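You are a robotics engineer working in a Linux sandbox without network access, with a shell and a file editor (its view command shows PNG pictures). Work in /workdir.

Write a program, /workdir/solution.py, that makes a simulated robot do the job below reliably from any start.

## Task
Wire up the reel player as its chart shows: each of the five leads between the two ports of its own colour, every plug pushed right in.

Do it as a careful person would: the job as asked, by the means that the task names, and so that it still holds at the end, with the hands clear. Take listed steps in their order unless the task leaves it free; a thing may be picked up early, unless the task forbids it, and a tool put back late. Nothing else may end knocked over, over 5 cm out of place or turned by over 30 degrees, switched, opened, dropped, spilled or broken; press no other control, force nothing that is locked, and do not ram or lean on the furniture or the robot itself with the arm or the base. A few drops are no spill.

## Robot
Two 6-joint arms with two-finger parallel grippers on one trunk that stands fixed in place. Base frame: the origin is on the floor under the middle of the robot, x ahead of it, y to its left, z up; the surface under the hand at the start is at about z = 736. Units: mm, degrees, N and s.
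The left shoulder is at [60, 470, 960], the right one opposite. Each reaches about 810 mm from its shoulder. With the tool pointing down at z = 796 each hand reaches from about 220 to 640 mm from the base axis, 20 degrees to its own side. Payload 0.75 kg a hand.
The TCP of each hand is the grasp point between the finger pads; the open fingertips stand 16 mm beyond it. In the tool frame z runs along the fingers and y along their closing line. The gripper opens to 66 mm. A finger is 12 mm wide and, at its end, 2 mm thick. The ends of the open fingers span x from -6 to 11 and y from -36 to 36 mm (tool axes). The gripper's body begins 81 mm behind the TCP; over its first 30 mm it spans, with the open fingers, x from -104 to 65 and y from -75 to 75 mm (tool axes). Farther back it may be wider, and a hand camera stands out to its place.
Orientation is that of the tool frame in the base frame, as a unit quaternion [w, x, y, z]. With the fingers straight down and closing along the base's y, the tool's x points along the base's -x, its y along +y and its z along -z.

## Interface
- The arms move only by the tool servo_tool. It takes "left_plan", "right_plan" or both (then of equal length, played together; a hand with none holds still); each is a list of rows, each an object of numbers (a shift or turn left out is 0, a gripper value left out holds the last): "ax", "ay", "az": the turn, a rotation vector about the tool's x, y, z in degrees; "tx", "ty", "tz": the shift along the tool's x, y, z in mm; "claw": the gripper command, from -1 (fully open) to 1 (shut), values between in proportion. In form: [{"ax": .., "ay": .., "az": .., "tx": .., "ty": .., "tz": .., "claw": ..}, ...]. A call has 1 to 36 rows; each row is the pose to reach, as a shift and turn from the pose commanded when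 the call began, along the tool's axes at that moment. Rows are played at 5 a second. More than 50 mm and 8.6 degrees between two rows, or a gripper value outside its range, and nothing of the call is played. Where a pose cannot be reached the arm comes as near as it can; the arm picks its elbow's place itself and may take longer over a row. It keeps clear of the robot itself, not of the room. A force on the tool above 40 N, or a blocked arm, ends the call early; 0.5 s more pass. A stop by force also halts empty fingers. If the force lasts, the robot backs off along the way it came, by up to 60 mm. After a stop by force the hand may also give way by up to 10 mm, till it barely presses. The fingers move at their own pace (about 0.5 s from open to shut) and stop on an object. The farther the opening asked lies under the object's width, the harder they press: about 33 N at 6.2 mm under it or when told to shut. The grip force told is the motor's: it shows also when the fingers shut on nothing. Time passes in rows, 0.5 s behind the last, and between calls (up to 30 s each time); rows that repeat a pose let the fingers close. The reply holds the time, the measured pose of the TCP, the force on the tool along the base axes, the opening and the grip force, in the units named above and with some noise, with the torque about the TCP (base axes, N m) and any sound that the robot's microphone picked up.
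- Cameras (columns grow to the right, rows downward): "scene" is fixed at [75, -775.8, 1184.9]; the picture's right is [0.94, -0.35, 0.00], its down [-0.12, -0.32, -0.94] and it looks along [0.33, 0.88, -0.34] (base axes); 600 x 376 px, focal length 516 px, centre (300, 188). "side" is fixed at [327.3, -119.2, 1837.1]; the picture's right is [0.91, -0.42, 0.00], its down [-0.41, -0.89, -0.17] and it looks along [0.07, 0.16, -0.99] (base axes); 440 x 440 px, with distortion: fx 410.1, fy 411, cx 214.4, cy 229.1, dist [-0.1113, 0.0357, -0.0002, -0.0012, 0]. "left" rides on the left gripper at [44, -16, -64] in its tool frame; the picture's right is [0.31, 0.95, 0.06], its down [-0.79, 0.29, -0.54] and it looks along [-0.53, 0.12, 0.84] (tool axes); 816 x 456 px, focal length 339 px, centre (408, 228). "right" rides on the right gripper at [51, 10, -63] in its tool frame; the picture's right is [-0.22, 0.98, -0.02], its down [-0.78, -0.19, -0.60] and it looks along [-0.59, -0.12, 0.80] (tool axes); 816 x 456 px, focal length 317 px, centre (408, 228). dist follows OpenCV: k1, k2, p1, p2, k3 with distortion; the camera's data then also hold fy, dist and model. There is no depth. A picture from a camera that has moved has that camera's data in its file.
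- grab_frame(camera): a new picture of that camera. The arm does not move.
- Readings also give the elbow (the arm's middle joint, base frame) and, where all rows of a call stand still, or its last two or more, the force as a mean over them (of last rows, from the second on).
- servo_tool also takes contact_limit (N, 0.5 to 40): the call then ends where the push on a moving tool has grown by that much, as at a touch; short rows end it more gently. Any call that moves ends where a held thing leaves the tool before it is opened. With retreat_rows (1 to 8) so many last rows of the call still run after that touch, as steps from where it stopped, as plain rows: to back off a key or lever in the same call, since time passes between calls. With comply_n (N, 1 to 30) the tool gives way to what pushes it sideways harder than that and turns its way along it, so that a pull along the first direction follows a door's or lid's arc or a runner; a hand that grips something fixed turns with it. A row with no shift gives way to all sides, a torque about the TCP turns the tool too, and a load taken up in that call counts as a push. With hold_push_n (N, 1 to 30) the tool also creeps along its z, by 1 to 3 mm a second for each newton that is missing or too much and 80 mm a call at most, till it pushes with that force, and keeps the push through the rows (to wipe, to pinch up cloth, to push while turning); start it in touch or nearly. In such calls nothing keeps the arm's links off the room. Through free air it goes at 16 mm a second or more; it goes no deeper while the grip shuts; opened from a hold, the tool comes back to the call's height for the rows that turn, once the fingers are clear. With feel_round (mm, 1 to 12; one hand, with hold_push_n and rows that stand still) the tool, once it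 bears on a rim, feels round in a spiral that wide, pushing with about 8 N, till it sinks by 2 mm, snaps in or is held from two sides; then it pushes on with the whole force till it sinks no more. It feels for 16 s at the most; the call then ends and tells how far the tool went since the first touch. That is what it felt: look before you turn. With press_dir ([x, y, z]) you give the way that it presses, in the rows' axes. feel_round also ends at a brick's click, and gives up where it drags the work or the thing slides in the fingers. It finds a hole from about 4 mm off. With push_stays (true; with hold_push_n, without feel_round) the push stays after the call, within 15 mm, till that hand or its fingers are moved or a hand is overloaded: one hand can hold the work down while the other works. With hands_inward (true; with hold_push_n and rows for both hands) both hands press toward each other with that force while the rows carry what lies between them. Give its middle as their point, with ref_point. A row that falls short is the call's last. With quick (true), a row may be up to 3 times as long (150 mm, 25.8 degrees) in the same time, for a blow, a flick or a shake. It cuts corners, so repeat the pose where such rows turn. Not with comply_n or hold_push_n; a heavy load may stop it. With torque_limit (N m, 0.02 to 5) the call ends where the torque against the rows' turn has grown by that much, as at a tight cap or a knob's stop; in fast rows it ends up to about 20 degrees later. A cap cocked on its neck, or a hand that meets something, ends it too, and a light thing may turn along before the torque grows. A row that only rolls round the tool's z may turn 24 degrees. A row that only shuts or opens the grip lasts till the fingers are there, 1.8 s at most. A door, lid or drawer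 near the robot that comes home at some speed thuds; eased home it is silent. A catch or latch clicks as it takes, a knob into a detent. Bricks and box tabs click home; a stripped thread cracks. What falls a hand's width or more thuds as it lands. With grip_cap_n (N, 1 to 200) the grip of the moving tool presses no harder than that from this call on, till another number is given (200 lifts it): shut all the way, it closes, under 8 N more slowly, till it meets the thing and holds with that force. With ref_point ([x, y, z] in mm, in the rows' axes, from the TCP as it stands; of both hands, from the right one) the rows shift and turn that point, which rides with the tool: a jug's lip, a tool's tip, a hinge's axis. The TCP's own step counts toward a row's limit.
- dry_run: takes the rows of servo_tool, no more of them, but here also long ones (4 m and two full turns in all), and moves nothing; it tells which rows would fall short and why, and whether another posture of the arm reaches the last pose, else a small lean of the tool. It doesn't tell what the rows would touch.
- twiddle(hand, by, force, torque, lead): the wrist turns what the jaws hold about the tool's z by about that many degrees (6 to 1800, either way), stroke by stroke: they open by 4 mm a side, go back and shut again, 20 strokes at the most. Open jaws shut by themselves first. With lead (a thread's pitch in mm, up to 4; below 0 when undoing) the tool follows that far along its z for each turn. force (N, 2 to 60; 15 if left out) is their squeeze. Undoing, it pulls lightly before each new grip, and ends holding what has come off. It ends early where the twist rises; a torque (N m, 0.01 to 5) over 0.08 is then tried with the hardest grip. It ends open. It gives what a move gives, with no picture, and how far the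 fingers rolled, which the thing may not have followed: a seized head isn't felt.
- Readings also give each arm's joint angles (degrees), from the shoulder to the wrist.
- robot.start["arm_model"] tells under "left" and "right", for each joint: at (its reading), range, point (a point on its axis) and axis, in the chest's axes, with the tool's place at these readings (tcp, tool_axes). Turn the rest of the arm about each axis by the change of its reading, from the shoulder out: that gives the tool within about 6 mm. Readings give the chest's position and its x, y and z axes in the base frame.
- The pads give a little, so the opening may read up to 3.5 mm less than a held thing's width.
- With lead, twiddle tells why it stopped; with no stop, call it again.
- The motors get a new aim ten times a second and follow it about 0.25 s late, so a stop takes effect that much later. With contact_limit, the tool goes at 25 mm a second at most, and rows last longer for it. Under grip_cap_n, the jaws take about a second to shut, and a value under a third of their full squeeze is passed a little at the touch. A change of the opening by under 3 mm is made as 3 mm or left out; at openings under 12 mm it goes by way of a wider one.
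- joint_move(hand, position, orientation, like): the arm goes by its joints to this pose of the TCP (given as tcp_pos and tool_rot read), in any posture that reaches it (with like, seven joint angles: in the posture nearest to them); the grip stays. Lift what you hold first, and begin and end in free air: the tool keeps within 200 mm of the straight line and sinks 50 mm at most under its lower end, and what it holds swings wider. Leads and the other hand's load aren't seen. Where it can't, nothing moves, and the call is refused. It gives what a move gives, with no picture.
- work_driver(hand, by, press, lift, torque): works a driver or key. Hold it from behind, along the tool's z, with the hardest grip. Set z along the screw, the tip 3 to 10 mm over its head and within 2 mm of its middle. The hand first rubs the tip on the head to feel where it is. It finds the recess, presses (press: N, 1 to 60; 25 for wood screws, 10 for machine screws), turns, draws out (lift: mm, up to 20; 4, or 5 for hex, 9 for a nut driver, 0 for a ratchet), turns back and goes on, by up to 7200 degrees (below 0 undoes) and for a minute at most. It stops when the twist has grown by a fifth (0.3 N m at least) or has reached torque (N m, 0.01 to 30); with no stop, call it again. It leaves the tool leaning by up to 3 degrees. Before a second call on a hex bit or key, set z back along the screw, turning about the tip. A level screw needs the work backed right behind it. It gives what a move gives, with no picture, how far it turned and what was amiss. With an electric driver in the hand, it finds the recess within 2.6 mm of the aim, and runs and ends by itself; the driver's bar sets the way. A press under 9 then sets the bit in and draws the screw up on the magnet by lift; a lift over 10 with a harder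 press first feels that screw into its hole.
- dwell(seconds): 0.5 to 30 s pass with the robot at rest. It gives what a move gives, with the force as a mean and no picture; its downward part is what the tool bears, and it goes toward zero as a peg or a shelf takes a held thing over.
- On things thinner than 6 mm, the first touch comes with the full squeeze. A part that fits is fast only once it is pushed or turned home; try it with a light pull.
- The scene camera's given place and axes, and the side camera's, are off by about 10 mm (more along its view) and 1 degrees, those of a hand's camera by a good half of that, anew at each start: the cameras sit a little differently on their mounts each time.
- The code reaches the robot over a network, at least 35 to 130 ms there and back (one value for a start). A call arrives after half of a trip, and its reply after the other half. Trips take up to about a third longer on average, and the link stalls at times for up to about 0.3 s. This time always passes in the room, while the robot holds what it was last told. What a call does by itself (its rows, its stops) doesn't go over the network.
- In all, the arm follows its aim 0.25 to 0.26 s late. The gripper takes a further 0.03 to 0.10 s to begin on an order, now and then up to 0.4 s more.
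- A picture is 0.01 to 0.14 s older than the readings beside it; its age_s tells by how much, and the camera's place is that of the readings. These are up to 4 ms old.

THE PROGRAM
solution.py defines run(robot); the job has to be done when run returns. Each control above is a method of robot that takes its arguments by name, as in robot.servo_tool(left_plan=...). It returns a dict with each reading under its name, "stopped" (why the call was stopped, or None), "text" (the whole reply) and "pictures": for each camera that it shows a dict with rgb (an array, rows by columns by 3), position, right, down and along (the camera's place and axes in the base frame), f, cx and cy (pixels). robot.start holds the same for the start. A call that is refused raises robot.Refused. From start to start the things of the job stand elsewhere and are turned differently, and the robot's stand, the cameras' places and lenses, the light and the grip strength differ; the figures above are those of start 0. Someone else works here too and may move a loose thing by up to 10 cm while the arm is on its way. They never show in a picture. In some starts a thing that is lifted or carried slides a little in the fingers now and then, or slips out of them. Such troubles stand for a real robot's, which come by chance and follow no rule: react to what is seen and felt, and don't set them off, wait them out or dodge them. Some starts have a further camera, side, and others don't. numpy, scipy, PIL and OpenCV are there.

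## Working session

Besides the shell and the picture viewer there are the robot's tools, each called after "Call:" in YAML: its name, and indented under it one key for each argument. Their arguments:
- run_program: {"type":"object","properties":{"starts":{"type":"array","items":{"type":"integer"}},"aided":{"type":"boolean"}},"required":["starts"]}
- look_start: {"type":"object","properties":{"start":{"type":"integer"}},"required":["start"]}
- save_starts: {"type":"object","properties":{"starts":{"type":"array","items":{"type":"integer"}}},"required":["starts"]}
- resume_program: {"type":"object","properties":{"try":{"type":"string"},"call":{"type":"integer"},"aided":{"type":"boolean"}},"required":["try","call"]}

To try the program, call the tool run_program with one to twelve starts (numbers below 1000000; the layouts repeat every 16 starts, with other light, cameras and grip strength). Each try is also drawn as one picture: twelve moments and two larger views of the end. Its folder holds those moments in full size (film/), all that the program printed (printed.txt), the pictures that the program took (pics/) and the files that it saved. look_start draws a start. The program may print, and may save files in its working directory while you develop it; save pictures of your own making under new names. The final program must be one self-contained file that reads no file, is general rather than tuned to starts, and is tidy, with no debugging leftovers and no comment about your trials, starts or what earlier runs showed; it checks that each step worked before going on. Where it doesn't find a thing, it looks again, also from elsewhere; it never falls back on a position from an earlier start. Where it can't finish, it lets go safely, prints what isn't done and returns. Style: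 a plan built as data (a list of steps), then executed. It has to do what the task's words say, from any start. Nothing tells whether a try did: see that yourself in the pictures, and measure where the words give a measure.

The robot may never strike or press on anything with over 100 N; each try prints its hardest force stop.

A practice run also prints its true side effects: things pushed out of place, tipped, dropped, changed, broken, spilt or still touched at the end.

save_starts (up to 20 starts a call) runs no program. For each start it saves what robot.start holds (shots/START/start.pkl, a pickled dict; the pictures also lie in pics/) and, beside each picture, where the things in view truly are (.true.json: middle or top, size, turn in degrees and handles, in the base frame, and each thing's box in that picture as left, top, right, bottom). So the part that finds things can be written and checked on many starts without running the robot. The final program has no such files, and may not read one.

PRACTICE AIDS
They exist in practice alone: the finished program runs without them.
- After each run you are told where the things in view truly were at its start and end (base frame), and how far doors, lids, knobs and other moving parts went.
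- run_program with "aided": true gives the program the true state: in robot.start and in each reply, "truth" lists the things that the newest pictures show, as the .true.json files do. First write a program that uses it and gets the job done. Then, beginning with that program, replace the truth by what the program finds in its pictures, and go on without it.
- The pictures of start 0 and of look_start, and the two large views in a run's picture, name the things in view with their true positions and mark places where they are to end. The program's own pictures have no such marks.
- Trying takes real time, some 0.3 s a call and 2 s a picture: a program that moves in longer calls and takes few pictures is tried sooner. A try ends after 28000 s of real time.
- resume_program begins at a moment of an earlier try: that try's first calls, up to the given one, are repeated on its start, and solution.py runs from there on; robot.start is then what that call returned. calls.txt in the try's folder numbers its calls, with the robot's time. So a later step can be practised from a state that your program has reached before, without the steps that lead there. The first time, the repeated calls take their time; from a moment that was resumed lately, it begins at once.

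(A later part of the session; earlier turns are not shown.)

```bash
cd /workdir && cat src/60_handling*
```

```text
# ---------------------------------------------------------------- handling a plug

CRUISE = 105.0  # height of the fingertips over the table on the way,
CARRY = 66.0  # and with a plug between them
LEAST_EASE = -7.0  # of the arm, in a pose that it only passes through
BODY_GRIPS, CABLE_GRIP = (-13, -17, -21), 0  # places along a plug, and along a frame that lies in its cable
LEANS, MOST_LEAN = (0, 18), 25.0  # of the hand, about the plug's axis
BLOCKED, TAUT = 7.0, 25.0  # a hand that falls short by more has met something, or is held back by a lead
ENTERED = 2.5  # a tip this deep is past the lead-in of the port
RIM_PUSH, LEAD_IN_PUSH, PUSHES = 12.0, 20.0, (22.0, 27.0, 33.0)
POKES = ((0, 0), (0, 0), (0, -1.5), (0, 1.5), (1.5, 0), (-1.5, 0), (0, -3), (0, 3))


def upright(frame):
    """A plug's frame without its roll, and without a pitch that is only slight."""
    yaw, pitch, _ = angles(frame)
    return pose(frame[:3, 3], yaw, pitch * (abs(pitch) > 13))


@dataclass
class Grip:
    """One way to hold a plug: with which hand, at what pitch of the fingers, and where along the plug."""
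    hand: "Hand"
    kind: PlugKind
    pitch: float
    along: float
    lean: float  # at its port, the hand may be rolled about a round plug

    @property
    def opening(self):
        return (6.0 if self.along == CABLE_GRIP else self.kind.width) + 2 * FINGER_ROOM

    def tool(self, frame=pose(), lean=0.0, up=0.0):
        """The tool's pose with the fingertips level with the underside of a plug in this frame, or so far up."""
        if not self.kind.round and abs(tipped := angles(frame)[2]) > 8:
            lean = np.clip(tipped, -MOST_LEAN, MOST_LEAN)
            up += FINGER_ROOM * abs(np.sin(np.radians(lean)))
        height = up + FINGER_HALF_WIDTH * abs(np.sin(np.radians(self.pitch))) - self.kind.height / 2
        place = upright(frame @ pose((self.along, 0, 0))) @ pose(roll=lean)
        return place @ tool_pose((0, 0, height), pitch=self.pitch) @ pose(-FINGERTIP)

    def comfort(self, *frames, port=None):
        """The least comfort of the hand, with the plug lying in any of these frames or sticking in this port."""
        tools = [self.tool(frame) for frame in frames] + ([self.tool(port.frame, self.lean)] if port else [])
        return min(self.hand.comfort(tool, self.opening, port) for tool in tools)

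    def merit(self, *frames, port=None):
        """Best is a roomy, upright grip near the plug's front, in which the arm pushes well at the port."""
        comfort, strain = self.comfort(*frames, port=port), 0
        if port and comfort > -50:
            strain = self.hand.arm.strain(self.tool(port.frame, self.lean), port.frame[:3, 0])
        oddness = abs(self.pitch - 33) / 4 + abs(self.along + 13) / 2 + abs(self.lean) / 5
        return min(comfort, 3 * comfort - 8, 15) - strain - oddness


class Hand:
    """An arm at work on the bench."""

    def __init__(self, arm, bench):
        self.arm, self.bench = arm, bench
        self.grip = None
        self.held = None  # the plug in the tool's frame
        self.push = self.span = 0.0

    def clearance(self, tool, opening, but=None):
        return self.bench.clearance(carry(tool, hand_points(self.arm, opening)), but)

    def comfort(self, tool, opening, but=None):
        """Below zero, the pose is out of reach or too close to a device or a plug."""
        return min(self.arm.ease(tool), 4 * (self.clearance(tool, opening, but) - 1))

    def no_lower_than(self, tool, height):
        """The pose raised till the fingertips are so high, and drawn toward the shoulder if the arm is too short."""
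        above = raised(tool, max(0, self.bench.table + height - carry(tool, FINGERTIP)[2]))
        inward = unit((self.arm.chain.points[0] - above[:3, 3]) * [1, 1, 0])
        nearer = (pose(way * inward) @ above for way in range(0, 60, 3))
        return next((choice for choice in nearer if self.arm.ease(choice) > LEAST_EASE), above)

    def rise(self, height=CRUISE):
        above = self.no_lower_than(self.arm.tool, height)
        if above[2, 3] > self.arm.tool[2, 3] + 8:
            try:
                self.arm.move(above)
            except OutOfReach:
                self.arm.travel(self.no_lower_than(tool_pose(above[:3, 3], pitch=25), height))

    def go(self, tool):
        """Takes the empty hand there; on a long way it keeps above everything."""
        if distance(self.arm.tool, tool) > 90 or np.linalg.norm(unscrew(between(self.arm.tool, tool))[3:]) > 0.6:
            self.rise()
            if distance(self.no_lower_than(tool, CRUISE), tool) > 8:
                self.arm.travel(self.no_lower_than(tool, CRUISE), FULL_OPENING)
        self.arm.travel(tool, FULL_OPENING)

    def stand(self, frame, pitch, height, side=0):
        """A pose that shows the frame's origin just short of the fingertips, as near to the one asked for as may be."""
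        changes = itertools.product((0, 20, 40), range(-40, 41, 5), (0, -20, 20, -45, 45, -90, 90))
        for lift, lean, yaw in sorted(changes, key=lambda change: np.abs(change).sum()):
            back = (height + lift) * np.tan(np.radians(min(pitch + lean + 8, 42)))
            tool = tool_pose((-back, side, height + lift), pitch=pitch + lean) @ pose(-FINGERTIP)
            tool = level(frame) @ pose(yaw=yaw) @ tool
            if pitch + lean <= 55 and self.arm.ease(tool) > 0 and self.clearance(tool, FULL_OPENING) > 7:
                return tool
        raise Setback("there is no place to look from")

    def look_at(self, frame, pitch, height, side=0):
        self.go(self.stand(frame, pitch, height, side))
        return self.arm.look()

    def look_at_port(self, port, pitch):
        """Near pictures of a port, and its sightings in them; a plug that sticks in it hides it."""
        views = [self.look_at(port.frame @ pose((-8, 0, 0)), pitch, 28, side) for side in (16, -16)]
        sightings = [seen for view in views for seen in sight_ports(view)]
        return views, [seen for seen in sightings if distance(pose(seen.place), port.frame) < 15]

    def measure_port(self, port, pitch):
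        """The port's frame as this hand sees it when it is turned as for plugging."""
        _, sightings = self.look_at_port(port, pitch)
        frame = refined_frame(port, sightings, self.bench.scale) if sightings else port.frame
        dbg(' port', len(sightings), within(port.frame, frame[:3, 3])) #DBG
        return frame

    def measure_plug(self, kind, frame, pitch):
        """A loose plug's frame, seen from close by from above and from both sides; None if it isn't there."""
        views, pitch = [], np.clip(pitch + angles(upright(frame))[1], -20, 50)
        for lean, height, side in ((min(pitch, 10), 64, 0), (pitch, 52, 20), (pitch, 52, -20)):
            views.append(self.look_at(frame @ kind.middle, lean, height, side))
            match = kind.fit(views, frame, (3, 3, 2, 12, 5, 5))
            dbg(' plug', six(between(frame, match.frame)), '%.2f %.2f' % (match.support, match.visible)) #DBG
            if match.support > 0.45:
                frame = match.frame
        dbg(' lies', six(between(self.bench.row, frame))) #DBG
        REC.note(plug=(kind.colour, frame)) #DBG
        return frame if match.support > 0.52 else None

    def part_cables(self, grip, frame, side):
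        """Slips the shut fingers in from one side to just over a plug, so that they open with no cable between them."""
        height = np.ptp(carry(between(upright(frame), frame), grip.kind.parts[0])[:, 2]) / 2 + grip.kind.height / 2
        sides = [grip.tool(upright(frame) @ pose((0, 10 * way, 0)), up=height + 8) for way in (side, -side)]
        beside = max(sides, key=lambda tool: self.arm.ease(tool) > LEAST_EASE)
        self.rise()
        self.arm.set_fingers(0)
        self.arm.travel(self.no_lower_than(beside, CRUISE - 20))
        self.arm.move(beside, pace=8)
        self.arm.move(grip.tool(frame, up=height + 3.3), pace=2.5)
        self.arm.set_fingers(grip.opening)

    def take(self, grip, frame, lean=0.0):
        """Lowers the open fingers over a plug and shuts them."""
        arm, kind, goal = self.arm, grip.kind, grip.tool(frame, lean)
        self.grip, self.push = grip, 0.0
        arm.move(goal, pace=2.5)
        if 2.5 < arm.miss < BLOCKED:
            arm.trim += arm.goal - arm.joints
            arm.move(goal)
        match = kind.fit([arm.look()], frame, (1.0, 1.0, 0.5, 10, 2, 2))
        dbg(' astride', carry(arm.tool, FINGERTIP) - carry(goal, FINGERTIP), arm.force.round(), six(between(frame, match.frame)), '%.2f' % match.support) #DBG
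        frame = match.frame if match.support > 0.6 else frame
        if arm.miss > BLOCKED:
            raise Setback("something keeps the fingers from the plug")
        if arm.miss > 2:
            self.relax()
        arm.set_fingers(0)
        lying = grip.tool() @ between(arm.tool, frame)
        rolled = kind.round or abs(arm.opening + 0.7 - kind.width) > 0.7
        self.held = between(grip.tool(), pose(lying[:3, 3] * [1, 0, 1], *angles(lying) * [0, 1, rolled]))
        dbg(' shut', arm.opening, '%.1f' % (arm.opening - kind.width), six(grip.tool() @ self.held)) #DBG
        if not self.holds_something():
            raise Setback("the fingers shut on nothing")

    def holds_something(self):
        return self.held is not None and self.arm.opening > 1.5

    def lift(self):
        """Lifts the held plug, after drawing it back from under cables and from under the plugs in the ports."""
        drawn = level(self.arm.tool @ self.held) @ pose((-18, 0, 0))
        ends = carry(between(self.bench.row, drawn), [(self.grip.kind.tip, 0, 0), (-40, 0, 0)])
        back = np.clip(ends[:, 0].max() + 50, 0, 130)
        self.arm.trim = np.zeros(6)
        self.arm.move(raised(self.arm.tool, 8), pace=4)
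        self.arm.move(pose(self.bench.row[:3, :3] @ [-back, 0, 6] - 18 * drawn[:3, 0]) @ self.arm.tool, pace=7)
        self.rise(CARRY)

    def tow(self, tool):
        """Takes the held lead there in stages, so as to notice if it draws tight."""
        path = self.arm.way_to(tool, pace=10)
        for first in range(0, len(path), 4):
            self.arm.follow(path[first:first + 4])
            dbg('    miss %.0f' % self.arm.miss, self.arm.force.round()) if self.arm.miss > 6 else None #DBG
            if self.arm.miss > TAUT:
                self.arm.follow(path[first::-1])
                raise Setback("the lead is caught")

    def carry_over(self, tool):
        self.tow(self.no_lower_than(tool, CARRY))

    def drag(self, grip, start, end):
        """Takes hold of a cable, draws it over the table and lays it down."""
        self.part_cables(grip, start, 0)
        self.take(grip, start)
        with contextlib.suppress(Setback):
            self.arm.trim = np.zeros(6)
            self.arm.move(raised(self.arm.tool, 10), pace=4)
            self.tow(grip.tool(end, up=14))
        self.put_down()

    def measure_hold(self):
        """Sees how the plug sits in the fingers now, and tells whether they hold it alone."""
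        kind, view = self.grip.kind, self.arm.look()
        if not self.holds_something():
            raise Setback("the plug has slipped out")
        near = kind.fit([view], self.held, (1.0, 0.3, 0.8, 12 if kind.round else 2, 3, 0.7), held=True)
        far = kind.fit([view], self.held, (5, 0.3, 3, 12, 10, 0.7), held=True)
        match = far if far.support > max(near.support + 0.06, 0.6) and far.visible > 0.5 else near
        if match.support > 0.45:
            self.held = match.frame
        dbg(' held', six(self.grip.tool() @ match.frame), '%.2f %.2f' % (near.support, far.support), 'COVERED' * int(kind.covered(view, self.held))) #DBG
        REC.note(held=(kind.colour, self.held)) #DBG
        width = np.ptp(carry(self.held, kind.parts[0])[:, 1])
        return abs(self.arm.opening + 1.0 - width) < 2.7 and not kind.covered(view, self.held)

    def check_hold(self, socket):
        if self.comfort(self.holding(socket), self.arm.opening) < -4:
            raise Setback("the plug sits badly in the fingers")

    def holding(self, frame):
        """The tool's pose that brings the held plug into this frame, or a round one into its line."""
        roll = self.grip.lean + angles(self.grip.tool() @ self.held)[2] if self.grip.kind.round else 0
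        return frame @ pose(roll=roll) @ np.linalg.inv(self.held)

    def tip(self, socket):
        """Where the end of the held plug is in the port's frame."""
        return within(socket, carry(self.arm.tool @ self.held, (self.grip.kind.tip, 0, 0)))

    def bring_tip(self, socket, depth, across, pace=2.5, push=0.0):
        goal, self.push = self.holding(socket @ pose((depth - self.grip.kind.tip, *across))), push
        self.arm.move(goal, pace=pace, force=self.arm.bearable(push * socket[:3, 0]))
        if depth > -4: dbg('   ', push, self.tip(socket), angles(between(socket, self.arm.tool @ self.held))[:2], (self.arm.force @ socket[:3, :3]).round().astype(int), 'click' * self.arm.clicked) #DBG
        return self.tip(socket)[0]

    def strays(self, socket, across, limit=3.0):
        return np.linalg.norm(self.tip(socket)[1:] - across) > limit

    def slid_off(self):
        return self.arm.opening < self.span - 3

    def enter(self, socket, across):
        """Sets the tip into the port's mouth, and pushes till it has slid down the lead-in."""
        self.bring_tip(socket, -11, across, pace=5)
        self.measure_hold()
        self.check_hold(socket)
        for depth in (-8, -6, -4.5, -3):
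            self.bring_tip(socket, depth, across)
            if not self.strays(socket, across, 1.8):
                break
            dbg('    trim', self.tip(socket)) #DBG
            self.arm.trim += 0.7 * (self.arm.goal - self.arm.joints)
        depth = self.bring_tip(socket, 1.0, across, pace=1.5)
        while (depth < ENTERED and self.push < (RIM_PUSH if depth < 1 else LEAD_IN_PUSH)
               and not self.strays(socket, across)):
            depth = self.bring_tip(socket, depth + 1.5, across, push=self.push + 2)
        if depth < ENTERED:
            self.bring_tip(socket, depth, self.tip(socket)[1:])

    def press(self, socket, most):
        """Pushes along the port's axis, harder where the plug sticks, till it has clicked and goes no deeper."""
        depth, *across = self.tip(socket)
        push, home = max(self.push, 5), False
        while push <= most + 6 * self.arm.clicked and not home:
            clicked, before = self.arm.clicked, depth
            depth = self.bring_tip(socket, depth + 2, across, push=push)
            push += 3 if depth < before + 0.8 or self.arm.clicked else 1
            home = clicked and depth < before + 0.5
            if depth > self.grip.kind.tip + 4 or self.strays(socket, across) or self.slid_off():
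                break
        dbg(' PRESS', self.grip.kind.colour, self.arm.name, self.grip.pitch, 'push', self.push, self.tip(socket) - [self.grip.kind.tip, 0, 0], self.arm.clicked) #DBG
        self.bring_tip(socket, depth + 0.5, across)

    def loosen(self):
        """Opens the fingers for a moment, so that a plug that has jammed in its port can right itself."""
        self.relax()
        self.arm.set_fingers(self.grip.kind.width + 4)
        self.arm.set_fingers(0)
        self.push = 10.0

    def insert(self, socket, pushes):
        """Puts the held plug into the port, with at most these pushes one after the other; tells whether it clicked."""
        self.arm.clicked, pushes, pokes = False, list(pushes), list(POKES)
        self.span = min(self.arm.opening, self.grip.kind.width - 1)
        while not self.slid_off() and (self.tip(socket)[0] < ENTERED or pushes and not self.arm.clicked):
            with contextlib.suppress(Stopped):
                if self.tip(socket)[0] >= ENTERED:
                    self.press(socket, pushes.pop(0))
                    if pushes and not self.arm.clicked and self.tip(socket)[0] > 2 * ENTERED:
                        self.loosen()
                elif pokes:
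                    self.arm.clicked = False
                    self.enter(socket, pokes.pop(0))
                else:
                    raise Setback("the plug does not go into the port")
            self.push = min(self.push, 14.0)
        return self.arm.clicked

    def relax(self):
        """Takes all push off the hand where it is."""
        self.arm.heading, self.arm.trim = np.zeros((2, 6))
        self.arm.follow([self.arm.joints] * 2)

    def let_go(self):
        """Opens the fingers a little and lifts them clear."""
        arm, grip = self.arm, self.grip
        self.relax()
        arm.set_fingers(grip.opening)
        self.held = self.grip = None
        arm.move(arm.tool @ between(grip.tool(), grip.tool(pose((-4, 0, 0)), up=26)), pace=6)

    def spot_below(self):
        spot = level(self.arm.tool @ np.linalg.inv(self.grip.tool()))
        return raised(spot, self.bench.table + self.grip.kind.height / 2 - spot[2, 3])

    def put_down(self):
        """Lays the held plug on the table under it, a flat one as flat as may be."""
        goal = self.grip.tool(self.spot_below() @ pose(roll=-angles(self.grip.tool() @ self.held)[2]))
        height = max(0, self.bench.table - carry(goal @ self.held, self.grip.kind.parts[0])[:, 2].min())
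        self.arm.move(raised(goal, height + 10), pace=8)
        self.arm.move(raised(goal, height + 0.5), pace=3)
        self.let_go()
        self.rise()
```

```bash
cd /workdir && cat src/55_bench* src/45_spotting* && cat src/50_arm*
```

```text
# ---------------------------------------------------------------- the bench

DEVICE_HEIGHT, DEVICE_DEPTH, END_DEVICE_HALF_WIDTH = 74.0, 110.0, 38.0
FINGERTIP = np.array([FINGER_MIDDLE, 0, FINGER_END])
FINGER_SECTIONS = np.array([(-81, 22, 4, 40), (-30, 20, 4, 22), (16, 5, 0, 2)])  # z, half width, inner and outer y
FINGER_ROOM = 7.0  # between a plug and each open finger


def hand_points(arm, opening):
    """Points on the fingers, the camera and the near end of the gripper's body, in the tool frame."""
    depths = np.linspace(-81, 16, 30)
    half, inner, outer = (np.interp(depths, FINGER_SECTIONS[:, 0], sizes) for sizes in FINGER_SECTIONS.T[1:])
    finger = np.array([lattice(np.linspace(-x, x, 5), np.linspace(near, far, 4), [z])
                       for x, near, far, z in zip(half, inner, outer, depths)]) + [FINGER_MIDDLE, opening / 2, 0]
    camera = arm.mount[:3, 3] + lattice(*[np.linspace(-12, 12, 4)] * 3)
    body = lattice(np.linspace(-104, 65, 18), np.linspace(-75, 75, 16), [-81])
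    return np.vstack([part.reshape(-1, 3) for part in (finger, finger * [1, -1, 1], camera, body)])


class Bench:
    """The table with the row of devices. The row's frame lies on the table, in the line of their fronts."""

    def __init__(self, ports):
        places = np.array([port.frame[:3, 3] for port in ports])
        self.ports = ports
        self.scale = np.sort(np.linalg.norm(np.diff(places, axis=0), axis=1))[:4].mean() / PORT_PITCH
        self.row = raised(pose(places.mean(axis=0), angles(ports[0].frame)[0]), -PORT_HEIGHT * self.scale)
        self.table = self.row[2, 3]
        self.left, self.right = within(self.row, places[[0, -1]])[:, 1]
        self.kinds = {colour: PlugKind(colour, self.scale) for colour in COLOURS}

    def mate(self, port):
        return next(other for other in self.ports if other.colour == port.colour and other is not port)

    def blocks(self, but):
        """Opposite corners, in the row's frame, of the devices and of the plugs that stick out of them."""
        end = END_DEVICE_HALF_WIDTH * self.scale
        yield (0, self.right - end, -50), (DEVICE_DEPTH, self.left + end, DEVICE_HEIGHT * self.scale)
        for port in self.ports:
            if port.taken and port is not but:
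                for part in self.kinds[port.colour].parts[:3]:
                    corners = within(self.row, carry(port.frame, part))
                    yield corners.min(axis=0) - [0, 0, 100], corners.max(axis=0)

    def clearance(self, points, but=None):
        """How far the points keep from the devices, and from the plugs in all ports but one."""
        points = within(self.row, points)
        return min(np.maximum(low - points, points - high).max(axis=-1).min() for low, high in self.blocks(but))

    def may_lie_at(self, frame):
        place = carry(frame, BODY)
        x, y, _ = within(self.row, place)
        return x < 45 and self.right - 190 < y < self.left + 130 and self.clearance([place + [0, 0, 55]]) > 0

    def loose_plugs(self, view, colour, known=()):
        """The plugs of this colour that the picture shows lying on the table."""
        def sight_line(frame):
            return unit(within(view.camera, carry(frame, BODY)))

        ray = view.tool[:3, :3] @ [-0.3, 0, 1]
        centre = view.camera[:3, 3] + ray * (self.table - view.camera[2, 3]) / ray[2]
        seated = [sight_line(port.frame) for port in self.ports if port.taken and port.colour == colour]
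        return [match for match in spot_plugs(view, self.kinds[colour], self.table, centre, 210, known)
                if self.may_lie_at(match.frame)
                and all(np.linalg.norm(sight_line(match.frame) - line) > 0.06 for line in seated)]

    def shadow(self, port, frame):
        """From 0 to 1: how much the cable out of this port hangs over a plug that lies in this frame."""
        x, y, _ = within(port.frame, carry(frame, BODY))
        return np.exp(-(y / 30) ** 2) * np.clip((x + 190) / 120, 0, 1)

    def buries(self, port, frame):
        """Whether a plug in this port would keep the fingers from one that lies in this frame."""
        x, y, _ = within(port.frame, carry(frame, BODY))
        return x > -75 and abs(y) < 42

    def haul(self, plug, hold, way):
        """The shift of a hold on a cable that draws its plug, so far back along it, into the open."""
        line = (hold[:3, 3] - plug) * [1, 1, 0]
        slack = np.clip(way - np.linalg.norm(line), 0, 60)
        return unit(hold[:3, 0] + unit(line) - self.row[:3, 0]) * (65 + slack)

    def is_open(self, place):
        x, y, _ = within(self.row, place)
        return -300 < x < -80 and self.right - 70 < y < self.left + 30

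    def before_row(self, far, near, beyond):
        """Places 1 mm apart at the height of a cable on the table, out to so far beyond the outermost ports."""
        along = np.arange(self.right - beyond, self.left + beyond)
        return carry(self.row, lattice(np.arange(-far, -near), along, [2.0]))[:, :, 0]

    def free_spots(self, views, colour, near):
        """Frames in which to lay a plug down, facing the row: first those clear of other leads and near a place."""
        places = self.before_row(220, 40, 40)
        clutter = np.full(places.shape[:2], 0.3)
        for view in views:
            rgb, shown = plan_view(view, places)
            leads = np.any([lead_mask(rgb, other) > 0.6 for other in COLOURS if other != colour], axis=0)
            clutter[shown & ~leads] = 0
        clutter = ndimage.gaussian_filter(clutter, (16, 14))
        lying = pose((16, 0, self.kinds[colour].height / 2 - 2))
        some, rated = np.s_[40:-30:20, 30:-30:15], []
        for place, cluttered in zip(places[some].reshape(-1, 3), clutter[some].ravel()):
            spot = pose(place, angles(self.row)[0]) @ lying
            shade = sum(self.shadow(port, spot) for port in self.ports if port.taken)
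            rated.append((30 * cluttered + shade + distance(spot, near) / 250, spot))
        return [spot for _, spot in sorted(rated, key=lambda pair: pair[0])]
# ---------------------------------------------------------------- spotting loose plugs

BODY = np.array([-18.0, 0, 0])  # the middle of a plug's body and boot


def plan_view(view, places):
    """The colours that a picture shows at these places, with the table near 1, and where it shows them at all."""
    in_camera = within(view.camera, places)
    pixels = view.pixels(in_camera)
    shown = view.shows(pixels) & (in_camera[..., 2] > 20) & ~behind_fingers(view, within(view.tool, places), 0.5)
    rgb = sample(blurred(view.rgb, 0.7), pixels) / view.arm.tint
    return rgb / (np.percentile(rgb[shown], 65) + 1 if shown.any() else 1), shown


def has_colour(rgb, colour):
    hue, saturation = hue_and_saturation(rgb)
    if colour == "white":
        return (saturation < 0.3) & (rgb.max(axis=-1) > 0.3)
    return (hue_distance(hue, colour) < 24) & (saturation > 0.42) & (rgb.max(axis=-1) > 0.12)


def lead_mask(rgb, colour):
    """From 0 to 1: where a plan view of 1 mm shows a lead of this colour."""
    if colour != "white":
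        return np.float32(has_colour(rgb, colour))
    pale = np.where(hue_and_saturation(rgb)[1] < 0.3, paleness(blurred(rgb, 0.7)), -0.1)
    disc = cv2.getStructuringElement(cv2.MORPH_ELLIPSE, (21, 21))
    return np.tanh(cv2.morphologyEx(pale, cv2.MORPH_TOPHAT, disc) / 0.15) * has_colour(rgb, colour)


def likeness(kind, rgb, shown):
    """For each cell of a plan view of 1 mm: how much it looks like a plug's front, and the plug's yaw."""
    mask = blurred(lead_mask(rgb, kind.colour) * shown, 0.8)
    bright = blurred(np.log(rgb.max(axis=2) + 0.1), 0.8)
    cells = np.argwhere(ndimage.maximum_filter(ndimage.minimum_filter(mask, 5), 9) > 0.4)
    half, body, boot = kind.width / 2, np.linspace(3 - kind.length, -2, 4), [-kind.length - 7, -kind.length - 12]
    yaws, values = np.arange(0, 360, 8), []
    for yaw in yaws:
        def probe(image, along, across):
            steps = np.rint(np.array(list(itertools.product(along, across))) @ pose(yaw=-yaw)[:2, :2]).astype(int)
            return image[tuple(np.clip(cells[:, None] + steps, 0, np.array(shown.shape) - 1).T)].mean(axis=0)

        value = (0.7 * probe(mask, body, [2.5 - half, 0, half - 2.5]) + 0.3 * probe(mask, boot, [0])
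                 - 0.6 * probe(mask, body, [-half - 4, half + 4]) - 0.4 * probe(mask, boot, [-7, 7])
                 - 0.5 * probe(mask, [7, 11], [-1, 1]))
        if kind.colour == "white":
            pin = np.minimum(probe(bright, [8, 11], [-5, 5]), probe(bright, body, [0])) - probe(bright, [8, 11], [0])
            value *= 0.5 + 0.5 * np.tanh(pin / 0.2)
        values.append(value)
    score, heading = np.zeros((2, *shown.shape))
    score[tuple(cells.T)], heading[tuple(cells.T)] = np.max(values, axis=0), yaws[np.argmax(values, axis=0)]
    return score, heading


def filled(view, kind, frame):
    """The share of a plug's body that has the lead's colour in the picture."""
    points = carry(frame, list(itertools.product(np.linspace(2 - kind.length, -2, 12), (-3, 0, 3), [1])))
    pixels = view.pixels(within(view.camera, points))
    seen = ~behind_fingers(view, within(view.tool, points)) & ~other_lead(view, pixels, kind.colour)
    return np.sum(seen & has_colour(sample(view.rgb, pixels) / view.arm.tint / 150, kind.colour)) / max(seen.sum(), 12)


def distinct(matches):
    """The best of each heap of matches that lie on the same plug, the best first."""
    kept = []
    for match in sorted(matches, key=lambda match: -match.support * (2 + match.visible)):
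        if all(np.linalg.norm(carry(match.frame, BODY) - carry(other.frame, BODY)) > 20 for other in kept):
            kept.append(match)
    return kept


def without_other_leads(rgb, colour):
    """A plan view in which the leads of the other strong colours are painted over with what lies beside them."""
    alike = np.any([has_colour(rgb, other) for other in HUES if other != colour], axis=0)
    others = ndimage.binary_dilation(alike & (hue_and_saturation(rgb)[1] > 0.55))
    return rgb[tuple(ndimage.distance_transform_edt(others, return_distances=False, return_indices=True))]


def guess_plugs(view, kind, places):
    """Frames in which plugs may lie, by the plan view of these places."""
    rgb, shown = plan_view(view, places)
    score, yaws = likeness(kind, without_other_leads(rgb, kind.colour), shown)
    for _ in range(10 if kind.colour == "white" else 6):
        cell = np.unravel_index(score.argmax(), score.shape)
        if score[cell] > 0.35:
            yield pose(places[cell], yaws[cell])
        score[np.linalg.norm(places - places[cell], axis=2) < 10] = 0


def spot_plugs(view, kind, table, centre, reach, known):
    """The plugs of one kind that lie on the table within reach of the centre, or still lie in known frames."""
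    grid = np.moveaxis(np.mgrid[-reach:reach, -reach:reach], 0, -1) + centre[:2]
    matches = []
    for guess in [*known, *guess_plugs(view, kind, np.insert(grid, 2, table + kind.height / 2, axis=2))]:
        match = kind.fit([view], guess, (2.5, 1.5, 1.5, 8, 2, 4))
        fresh = all(distance(guess @ kind.middle, other.frame @ kind.middle) > 18 for other in matches)
        if fresh and match.visible > 0.2 and not kind.round and not kind.believes(match):
            tipped = [kind.fit([view], kind.rolled(guess, roll), (2.5, 2.5, 1.5, 8, 3, 15)) for roll in (-40, 40, 85)]
            match = max(match, *tipped, key=lambda rival: rival.support + 0.08 * (rival is match))
        if match.visible > 0.4 and match.support > 0.55 and filled(view, kind, match.frame) > 0.6:
            matches.append(match)
    return distinct(matches)


def raised_plug(views, kind, frame):
    """The plug that seems to lie in this frame in the first picture, where it truly is on that line of sight."""
    line = views[0].camera[:3, 3] - (frame @ kind.middle)[:3, 3]
    matches = [Match(pose(line * height / line[2]) @ frame) for height in range(0, 50, 5)]
    for kept, spread in ((10, (4, 3, 3, 25, 20, 15)), (4, (3, 2, 2, 25, 12, 10)), (2, (2, 1, 1, 12, 5, 5))):
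        matches = [kind.fit(views, match.frame, spread) for match in matches[:kept]]
        matches.sort(key=lambda match: -match.support)
    return matches[0]


def cheapest_ways(costs, start):
    """For each cell of a plan view: what the way to it from the start costs at the least."""
    ways = np.full(costs.shape, 1e6, np.float32)
    ways[start] = 0
    for _ in range(200):
        for shape, length in ((cv2.MORPH_CROSS, 1.0), (cv2.MORPH_RECT, 1.4)):
            ways = np.minimum(ways, cv2.erode(ways, cv2.getStructuringElement(shape, (3, 3))) + length * costs)
    return ways


def cable_holds(views, colour, places, plug):
    """Where the cable of a plug lies on the table. For each such place: its frame, with x leading away from the plug,
    the way along the cable to it, and the share of the fingers' room beside it that leads take up."""
    plans, shown = map(np.array, zip(*(plan_view(view, places) for view in views)))
    own = np.array([blurred(lead_mask(rgb, colour), 1.5) for rgb in plans])
    leads = np.array([np.any([lead_mask(rgb, other) > 0.6 for other in COLOURS], axis=0) for rgb in plans])
    lying, crowded = ((masks * shown).sum(axis=0) / np.maximum(shown.sum(axis=0), 2) for masks in (own, leads))
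    costs = np.select([np.any(shown & (own > 0.4), axis=0), (crowded > 0) | ~shown.any(axis=0)], [1, 2], 5)
    start = np.unravel_index(np.linalg.norm(places - plug, axis=2).argmin(), lying.shape)
    ways = cheapest_ways(np.float32(costs), start)
    x, y, _ = places[1, 0] - places[0, 0]
    corner = pose(places[0, 0], np.degrees(np.arctan2(y, x)))

    def probe(image, frame, along, across):
        return sample(image, carry(frame, lattice(along, across, [0]))[..., 1::-1]).mean()

    unused = lying * (ways > 22) * (ways < 300)
    while unused.max() > 0.5:
        cell = np.unravel_index(unused.argmax(), unused.shape)
        unused[np.linalg.norm(places - places[cell], axis=2) < 9] = 0
        hold = max((pose((*cell, 0), yaw) for yaw in range(0, 180, 6)),
                   key=lambda frame: probe(lying, frame, range(-9, 10), [0]))
        hold = max(hold, hold @ pose(yaw=180), key=lambda frame: probe(ways, frame, [4], [0]))
        if probe(lying, hold, range(-6, 7), [0]) > 0.45:
            yield corner @ hold, ways[cell], probe(crowded, hold, range(-6, 7), np.r_[-12:-5, 6:13])
# ---------------------------------------------------------------- arms

FULL_OPENING = 66.0
# The joints are soft, so each one's aim has to lead it:
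SAG = np.radians([0, 2.2, 1.46, 1.96, 0.83, 0]) / 1000  # against the arm's weight, for each millimetre of lever,
STICK = np.radians([0.14, 0.14, 0.32, 0.16, 0.18, 0.12])  # against its friction,
DRAG = np.radians([0, 1.31, 0.09, 0.46, 0.48, 0]) / 1000  # which grows with that lever,
GIVE = np.radians([0.8, 0.33, 0.2, 0.85, 0.45, 1.0]) / 1000  # and for each N mm of further load.
AIM_NOISE = np.repeat([0.65, 0.003], 3)  # an aim is off by about this much, in millimetres and radians
MOST_LEAD = 75.0  # an arm that trails its aim by much more counts as blocked


class Setback(Exception):
    """A step did not work out."""


class Stopped(Setback):
    """The robot ended a move early."""


class OutOfReach(Setback):
    """The arm can't take a pose."""


class Arm:
    """One arm. Poses given to it and told by it are true ones: the readings, corrected by its calibration."""

    def __init__(self, robot, name):
        self.robot, self.name = robot, name
        self.side = 1 if name == "left" else -1
        self.model = self.chain = Chain(robot.start["arm_model"][name], np.array(robot.start["chest position"]))
        self.correction = np.zeros(len(CORRECTION_SPREAD))
        self.mount = self.told_mount = between(self.chain.tool, told_camera(robot.start["pictures"][name]))
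        self.tint = np.ones(3, np.float32)
        self.twin, self.clicked = None, False
        self.trim = np.zeros(6)  # further lead against the pull of a cable
        self.read(robot.start)
        self.aim, self.goal, self.heading = self.lead(self.joints), self.joints, np.zeros(6)

    def read(self, reply):
        w, x, y, z = reply[self.name + "_tool_rot"]
        told = pose_from_axes(reply[self.name + "_tcp_pos"], Rotation.from_quat([x, y, z, w]).as_matrix().T)
        self.posture = list(reply[self.name + "_joint angles"])
        rounded = np.radians(self.posture)[self.chain.moving]
        exact = self.chain.inverse(told, rounded)
        self.joints = rounded if exact is None else exact
        self.opening = reply[self.name + "_width"]
        self.force = np.array(reply[self.name + "_ft_force"]) #DBG
        self.clicked |= "snap" in (reply.get("heard") or "")

    @property
    def tool(self):
        return self.model.forward(self.joints)

    @property
    def miss(self):
        return distance(self.tool, self.model.forward(self.goal))

    def mirrored(self, x, y, z, yaw=0, pitch=0, roll=0):
        """A pose that is given for the left arm, for this one."""
        return tool_pose((x, self.side * y, z), self.side * yaw, pitch, self.side * roll)

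    def look(self):
        self.read(self.robot.dwell(seconds=0.5))
        return View(self, self.robot.grab_frame(camera=self.name)["pictures"][self.name])

    def lead(self, joints, heading=0.0, force=(0, 0, 0)):
        """The aim that brings the joints here, when they come with this heading and the tool pushes with this force."""
        levers = self.model.jacobian(joints)[:3]
        friction = (STICK + DRAG * abs(levers[2])) * heading
        return self.chain.forward(joints + self.trim + SAG * levers[2] + friction + GIVE * (force @ levers))

    def bearable(self, force):
        """The push, slanted away from the shoulder by as much as the soft first joint needs."""
        for slant in np.arange(0, 1, 0.02):
            slanted = force + self.side * slant * np.cross(force, (0, 0, 1))
            if distance(self.lead(self.joints, force=slanted), self.chain.forward(self.joints)) < MOST_LEAD:
                break
        return slanted

    def rest(self):
        """Commands the pose that holds the arm where it is, so that later shifts start from a known aim."""
        self.aim = self.lead(self.joints)
        x, y, z, w = Rotation.from_matrix(self.aim[:3, :3]).as_quat().tolist()
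        with contextlib.suppress(self.robot.Refused):
            self.read(self.robot.joint_move(
                hand=self.name, position=self.aim[:3, 3].tolist(), orientation=[w, x, y, z], like=self.posture))
        self.goal, self.heading = self.joints, np.zeros(6)

    def play(self, aims, opening=None):
        for first in range(0, len(aims), 36):
            rows = []
            for aim in aims[first:first + 36]:
                step = unscrew(between(self.aim, aim)) / DEGREES
                rows.append(dict(zip(("tx", "ty", "tz", "ax", "ay", "az"), step.round(4).tolist())))
                if opening is not None:
                    rows[-1]["claw"] = float(1 - 2 * opening / FULL_OPENING)
            try:
                reply = self.robot.servo_tool(**{self.name + "_plan": rows})
            except self.robot.Refused as refusal:
                self.rest()
                raise Setback(f"a move was refused: {refusal}") from refusal
            self.aim = aim
            self.read(reply)
            if reply["stopped"] or "out of reach" in reply["text"]:
                dbg(' STOPPED', str(reply["stopped"])[:90]) #DBG
                self.rest()
                self.twin.rest()  # a stop changes the aims of both arms
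                raise Stopped(reply["stopped"] or "a pose was out of reach")

    def set_fingers(self, opening):
        self.play([self.aim] * 4, opening)

    def follow(self, path, opening=None, force=(0, 0, 0)):
        aims, last = [self.aim], self.joints
        for joints in path:
            self.heading = np.clip(self.heading + (joints - last) / np.radians(0.06), -1, 1)
            self.goal = last = joints
            aims += straight_line(aims[-1], self.lead(joints, self.heading, force), 40)
        self.play(aims[1:], opening)

    def reach(self, goal, joints):
        joints = self.model.inverse(goal, joints)
        if joints is None:
            raise OutOfReach("a pose is out of reach")
        return joints

    def ease(self, goal):
        """By how many degrees the arm keeps from its full stretch and from a straight or rolled-over wrist."""
        joints = self.model.inverse(goal, self.chain.zero)
        if joints is None:
            return -100.0
        elbow, roll, wrist = np.degrees(joints[2:5])
        shoulder = np.degrees(self.chain.limits[1, 1] - joints[1])
        return min(3 * (shoulder - 1), elbow - 28, (100 - abs(roll)) / 2, wrist - 10)

    def strain(self, goal, direction):
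        """How ill the arm is placed for a push in this direction: by the force that its friction takes up,
        by the force that a small error in its aim makes, and by the lever on its soft first joint."""
        joints = self.model.inverse(goal, self.chain.zero)
        if joints is None:
            return 45.0
        jacobian = self.model.jacobian(joints)
        inverse = np.linalg.pinv(jacobian)
        drag = (STICK + DRAG * abs(jacobian[2])) / GIVE @ abs(inverse[:, :3] @ direction)
        jitter = np.linalg.norm((inverse.T / GIVE @ inverse)[:2] * AIM_NOISE)
        return min(45.0, drag / 2 + jitter / 4 + abs(jacobian[:3, 0] @ direction) / 40)

    def way_to(self, goal, pace):
        """Joint angles that take the TCP straight to the goal, while the wrist's joints turn evenly."""
        start, end, path = self.model.forward(self.goal), self.reach(goal, self.chain.zero), []
        count = 2 + int(max(distance(start, goal), 360 * abs(end - self.goal).max()) / pace)
        for part in (1 - np.cos(np.linspace(0, np.pi, count + 1)[1:])) / 2:
            joints, place = self.goal + part * (end - self.goal), (start + part * (goal - start))[:3, 3]
            for _ in range(3):
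                error = place - self.model.forward(joints)[:3, 3]
                joints[:3] += np.linalg.lstsq(self.model.jacobian(joints)[:3, :3], error, rcond=0.02)[0]
            path.append(joints)
        return path

    def travel(self, goal, opening=None):
        self.follow(self.way_to(goal, 25.0), opening)

    def move(self, goal, opening=None, pace=15.0, force=(0, 0, 0)):
        """Shifts and turns the tool evenly to the goal, by pace millimetres a row."""
        path = [self.goal]
        for frame in straight_line(self.model.forward(self.goal), goal, pace):
            path.append(self.reach(frame, path[-1]))
        self.follow(path[1:], opening, force)
```

```bash
cd /workdir && cat d32.py ed.py sm lg mkres.py build.py show2.py; ls runs | tail -30; diff -r old/src_024 src | wc -l
```

```text
from off import *
import inspect,textwrap,re
src=textwrap.dedent(inspect.getsource(Job.order))
def mk(w):
    g=dict(vars(_lib));exec(re.sub(r'shade = [\d.]+ \*','shade = %s *'%w,src),g);return g['order']
seen={}
for d in sorted(glob.glob('runs/02[234]_*')): seen[int(d.split('start')[1])%16]=d
for k,d in sorted(seen.items()):
    N={};loose=None
    for n,kw,o in load(d):
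        if n=='note' and 'cal' in kw: N=kw
        if n=='note' and loose is None and any(kw.get('loose',{}).values()): loose=kw['loose']
    J=Job.__new__(Job);J.bench=B=Bench([Port(*p) for p in N['ports']]);J.loose=loose;out=[]
    for w in(1.5,10):
        O=mk(w)(J);s=''
        for i,p in enumerate(O):
            s+=' %s%d'%(p.colour[0].upper() if not B.kinds[p.colour].round else p.colour[0],B.ports.index(p))
            for q in O[i+1:]:
                for f in J.plug_for(q):
                    if B.buries(p,f): s+='!%d'%B.ports.index(q)
                    elif B.shadow(p,f)>.5: s+='~%d'%B.ports.index(q)
        out.append('%-40s'%s)
    print('%2d'%k,*out,sep='|')
def sub(f,*pairs):
    p='/workdir/src/'+f;s=open(p).read()
    for a,b in zip(pairs[::2],pairs[1::2]):
        assert s.count(a)==1,(f,s.count(a),a)
        s=s.replace(a,b)
    open(p,'w').write(s)
def block(f,start,end,new):
    p='/workdir/src/'+f;s=open(p).read();assert s.count(start)==1,(f,start);i=s.index(start);j=s.index(end,i+1) if end else len(s)
    open(p,'w').write(s[:i]+new+s[j:])
#!/bin/bash
for r in "$@"; do d=$(ls -d /workdir/runs/${r}*); for e in $d; do echo "== $(basename $e) $(tail -1 $e/dbg.txt | cut -d']' -f1)]"; cat $e/printed.txt; grep -E "SETBACK|STOPPED|RELAY|False" $e/dbg.txt | sed -E 's/ [0-9]+s\]/]/; s/stopped in row ([0-9]+) \((.)[a-z]* hand\): the force on the tool passed its limit at ([0-9]+).*/r\1 \2 \3N/; s/SETBACK /!/; s/  +/ /g' | cut -c1-75 | tr '\n' ' '; echo; done; done
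#!/bin/bash
# lg RUN from to
awk -v a=$2 -v b=$3 '{n=substr($1,2)+0} n>=a && n<=b' /workdir/runs/$1*/dbg.txt | cut -c1-170
"""mkres.py RUN CALL -> dev/state.py : calibration and aims at that moment"""
import sys,base64
from off import *
L=load(glob.glob('runs/'+sys.argv[1]+'*')[0]);N=int(sys.argv[2]);st=L[0][2];A={h:Arm(Stub(st),h) for h in('left','right')};n=0;notes={}
for name,kw,o in L:
    n+=name not in('note','start')
    if n>N: break
    if name=='note': notes.update(kw)
    if name=='joint_move':
        w,x,y,z=kw['orientation'];A[kw['hand']].aim=pose_from_axes(kw['position'],Rotation.from_quat([x,y,z,w]).as_matrix().T)
    for h,a in A.items():
        if h+'_plan' in kw:
            r=kw[h+'_plan'][-1];a.aim=a.aim@screw(np.array([r.get(k,0) for k in("tx","ty","tz","ax","ay","az")])*DEGREES)
notes.update(aims=[a.aim for a in A.values()],start={k:v for k,v in st.items() if k!='truth'})
open('dev/state.py','w').write('import base64\nSTATE=pickle.loads(base64.b64decode(%r))\n'%base64.b64encode(pickle.dumps(notes)).decode()+'''
def restore(robot):
    now=robot.start;robot=Rec(robot);robot.start=STATE['start'];job=Job(robot);REC.note(**STATE)
    for a,(c,m,t),aim in zip(job.arms,STATE['cal'],STATE['aims']):
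        a.correction,a.mount,a.tint,a.model=c,m,t,a.chain.corrected(c);a.read(now if 'left_tcp_pos' in now else robot.dwell(seconds=.5));a.goal=a.joints;a.aim=aim
    job.bench=Bench([Port(*p) for p in STATE['ports']]);job.hands=[Hand(a,job.bench) for a in job.arms]
    for p,t in zip(job.bench.ports,STATE.get('taken',())): p.taken=p.clicked=t
    job.loose=STATE.get('loose',job.loose)
    return robot,job
''')
"""build.py -> clean solution.py; build.py dev [extra...] -> with #DBG lines and logging"""
import glob,sys,re
def source(debug=True):
    s='\n\n'.join(open(f).read().rstrip('\n')+'\n' for f in sorted(glob.glob('/workdir/src/*.py')))
    return s if debug else ''.join(l for l in s.splitlines(True) if '#DBG' not in l)
if __name__=='__main__':
    a=sys.argv[1:]
    open('/workdir/solution.py','w').write(source(bool(a))+''.join('\n\n'+open(f'/workdir/dev/{x}.py').read() for x in (['rec']+[x for x in a if x!='dev'] if a else [])))
"""show2.py cols scale RUN:n,n,... RUN:n,..."""
import sys,cv2,numpy as np
from kin import load
from mont import mont
ims=[];L=[];sc=float(sys.argv[2])
for a in sys.argv[3:]:
    r,ns=a.split(':');F={};n=0
    for name,kw,o in load('runs/'+r):
        n+=name not in('note','start')
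        if name=='grab_frame': F[n]=o['file']
    for x in ns.split(','):
        k=max(k for k in F if k<=int(x));i=cv2.imread(F[k]);hand='left' in F[k] or 'right' in F[k]
        if hand: i=i[::-1,::-1]
        if hand and sc<0: i=i[:400,208:608]
        ims.append(np.ascontiguousarray((255*(i/255)**.8).astype('u1')));L.append(r[9:]+':'+str(k))
mont(ims,int(sys.argv[1]),'v/m.png',abs(sc),L)
022_start37
022_start39
022_start44
022_start46
022_start47
023_start33
023_start35
023_start36
023_start38
023_start48
023_start51
023_start52
023_start53
023_start57
023_start60
023_start62
023_start63
024_start11210
024_start12811
024_start14413
024_start16015
024_start1603
024_start17600
024_start19202
024_start3204
024_start4805
024_start6407
024_start8008
024_start9609
025_start9609
270
```

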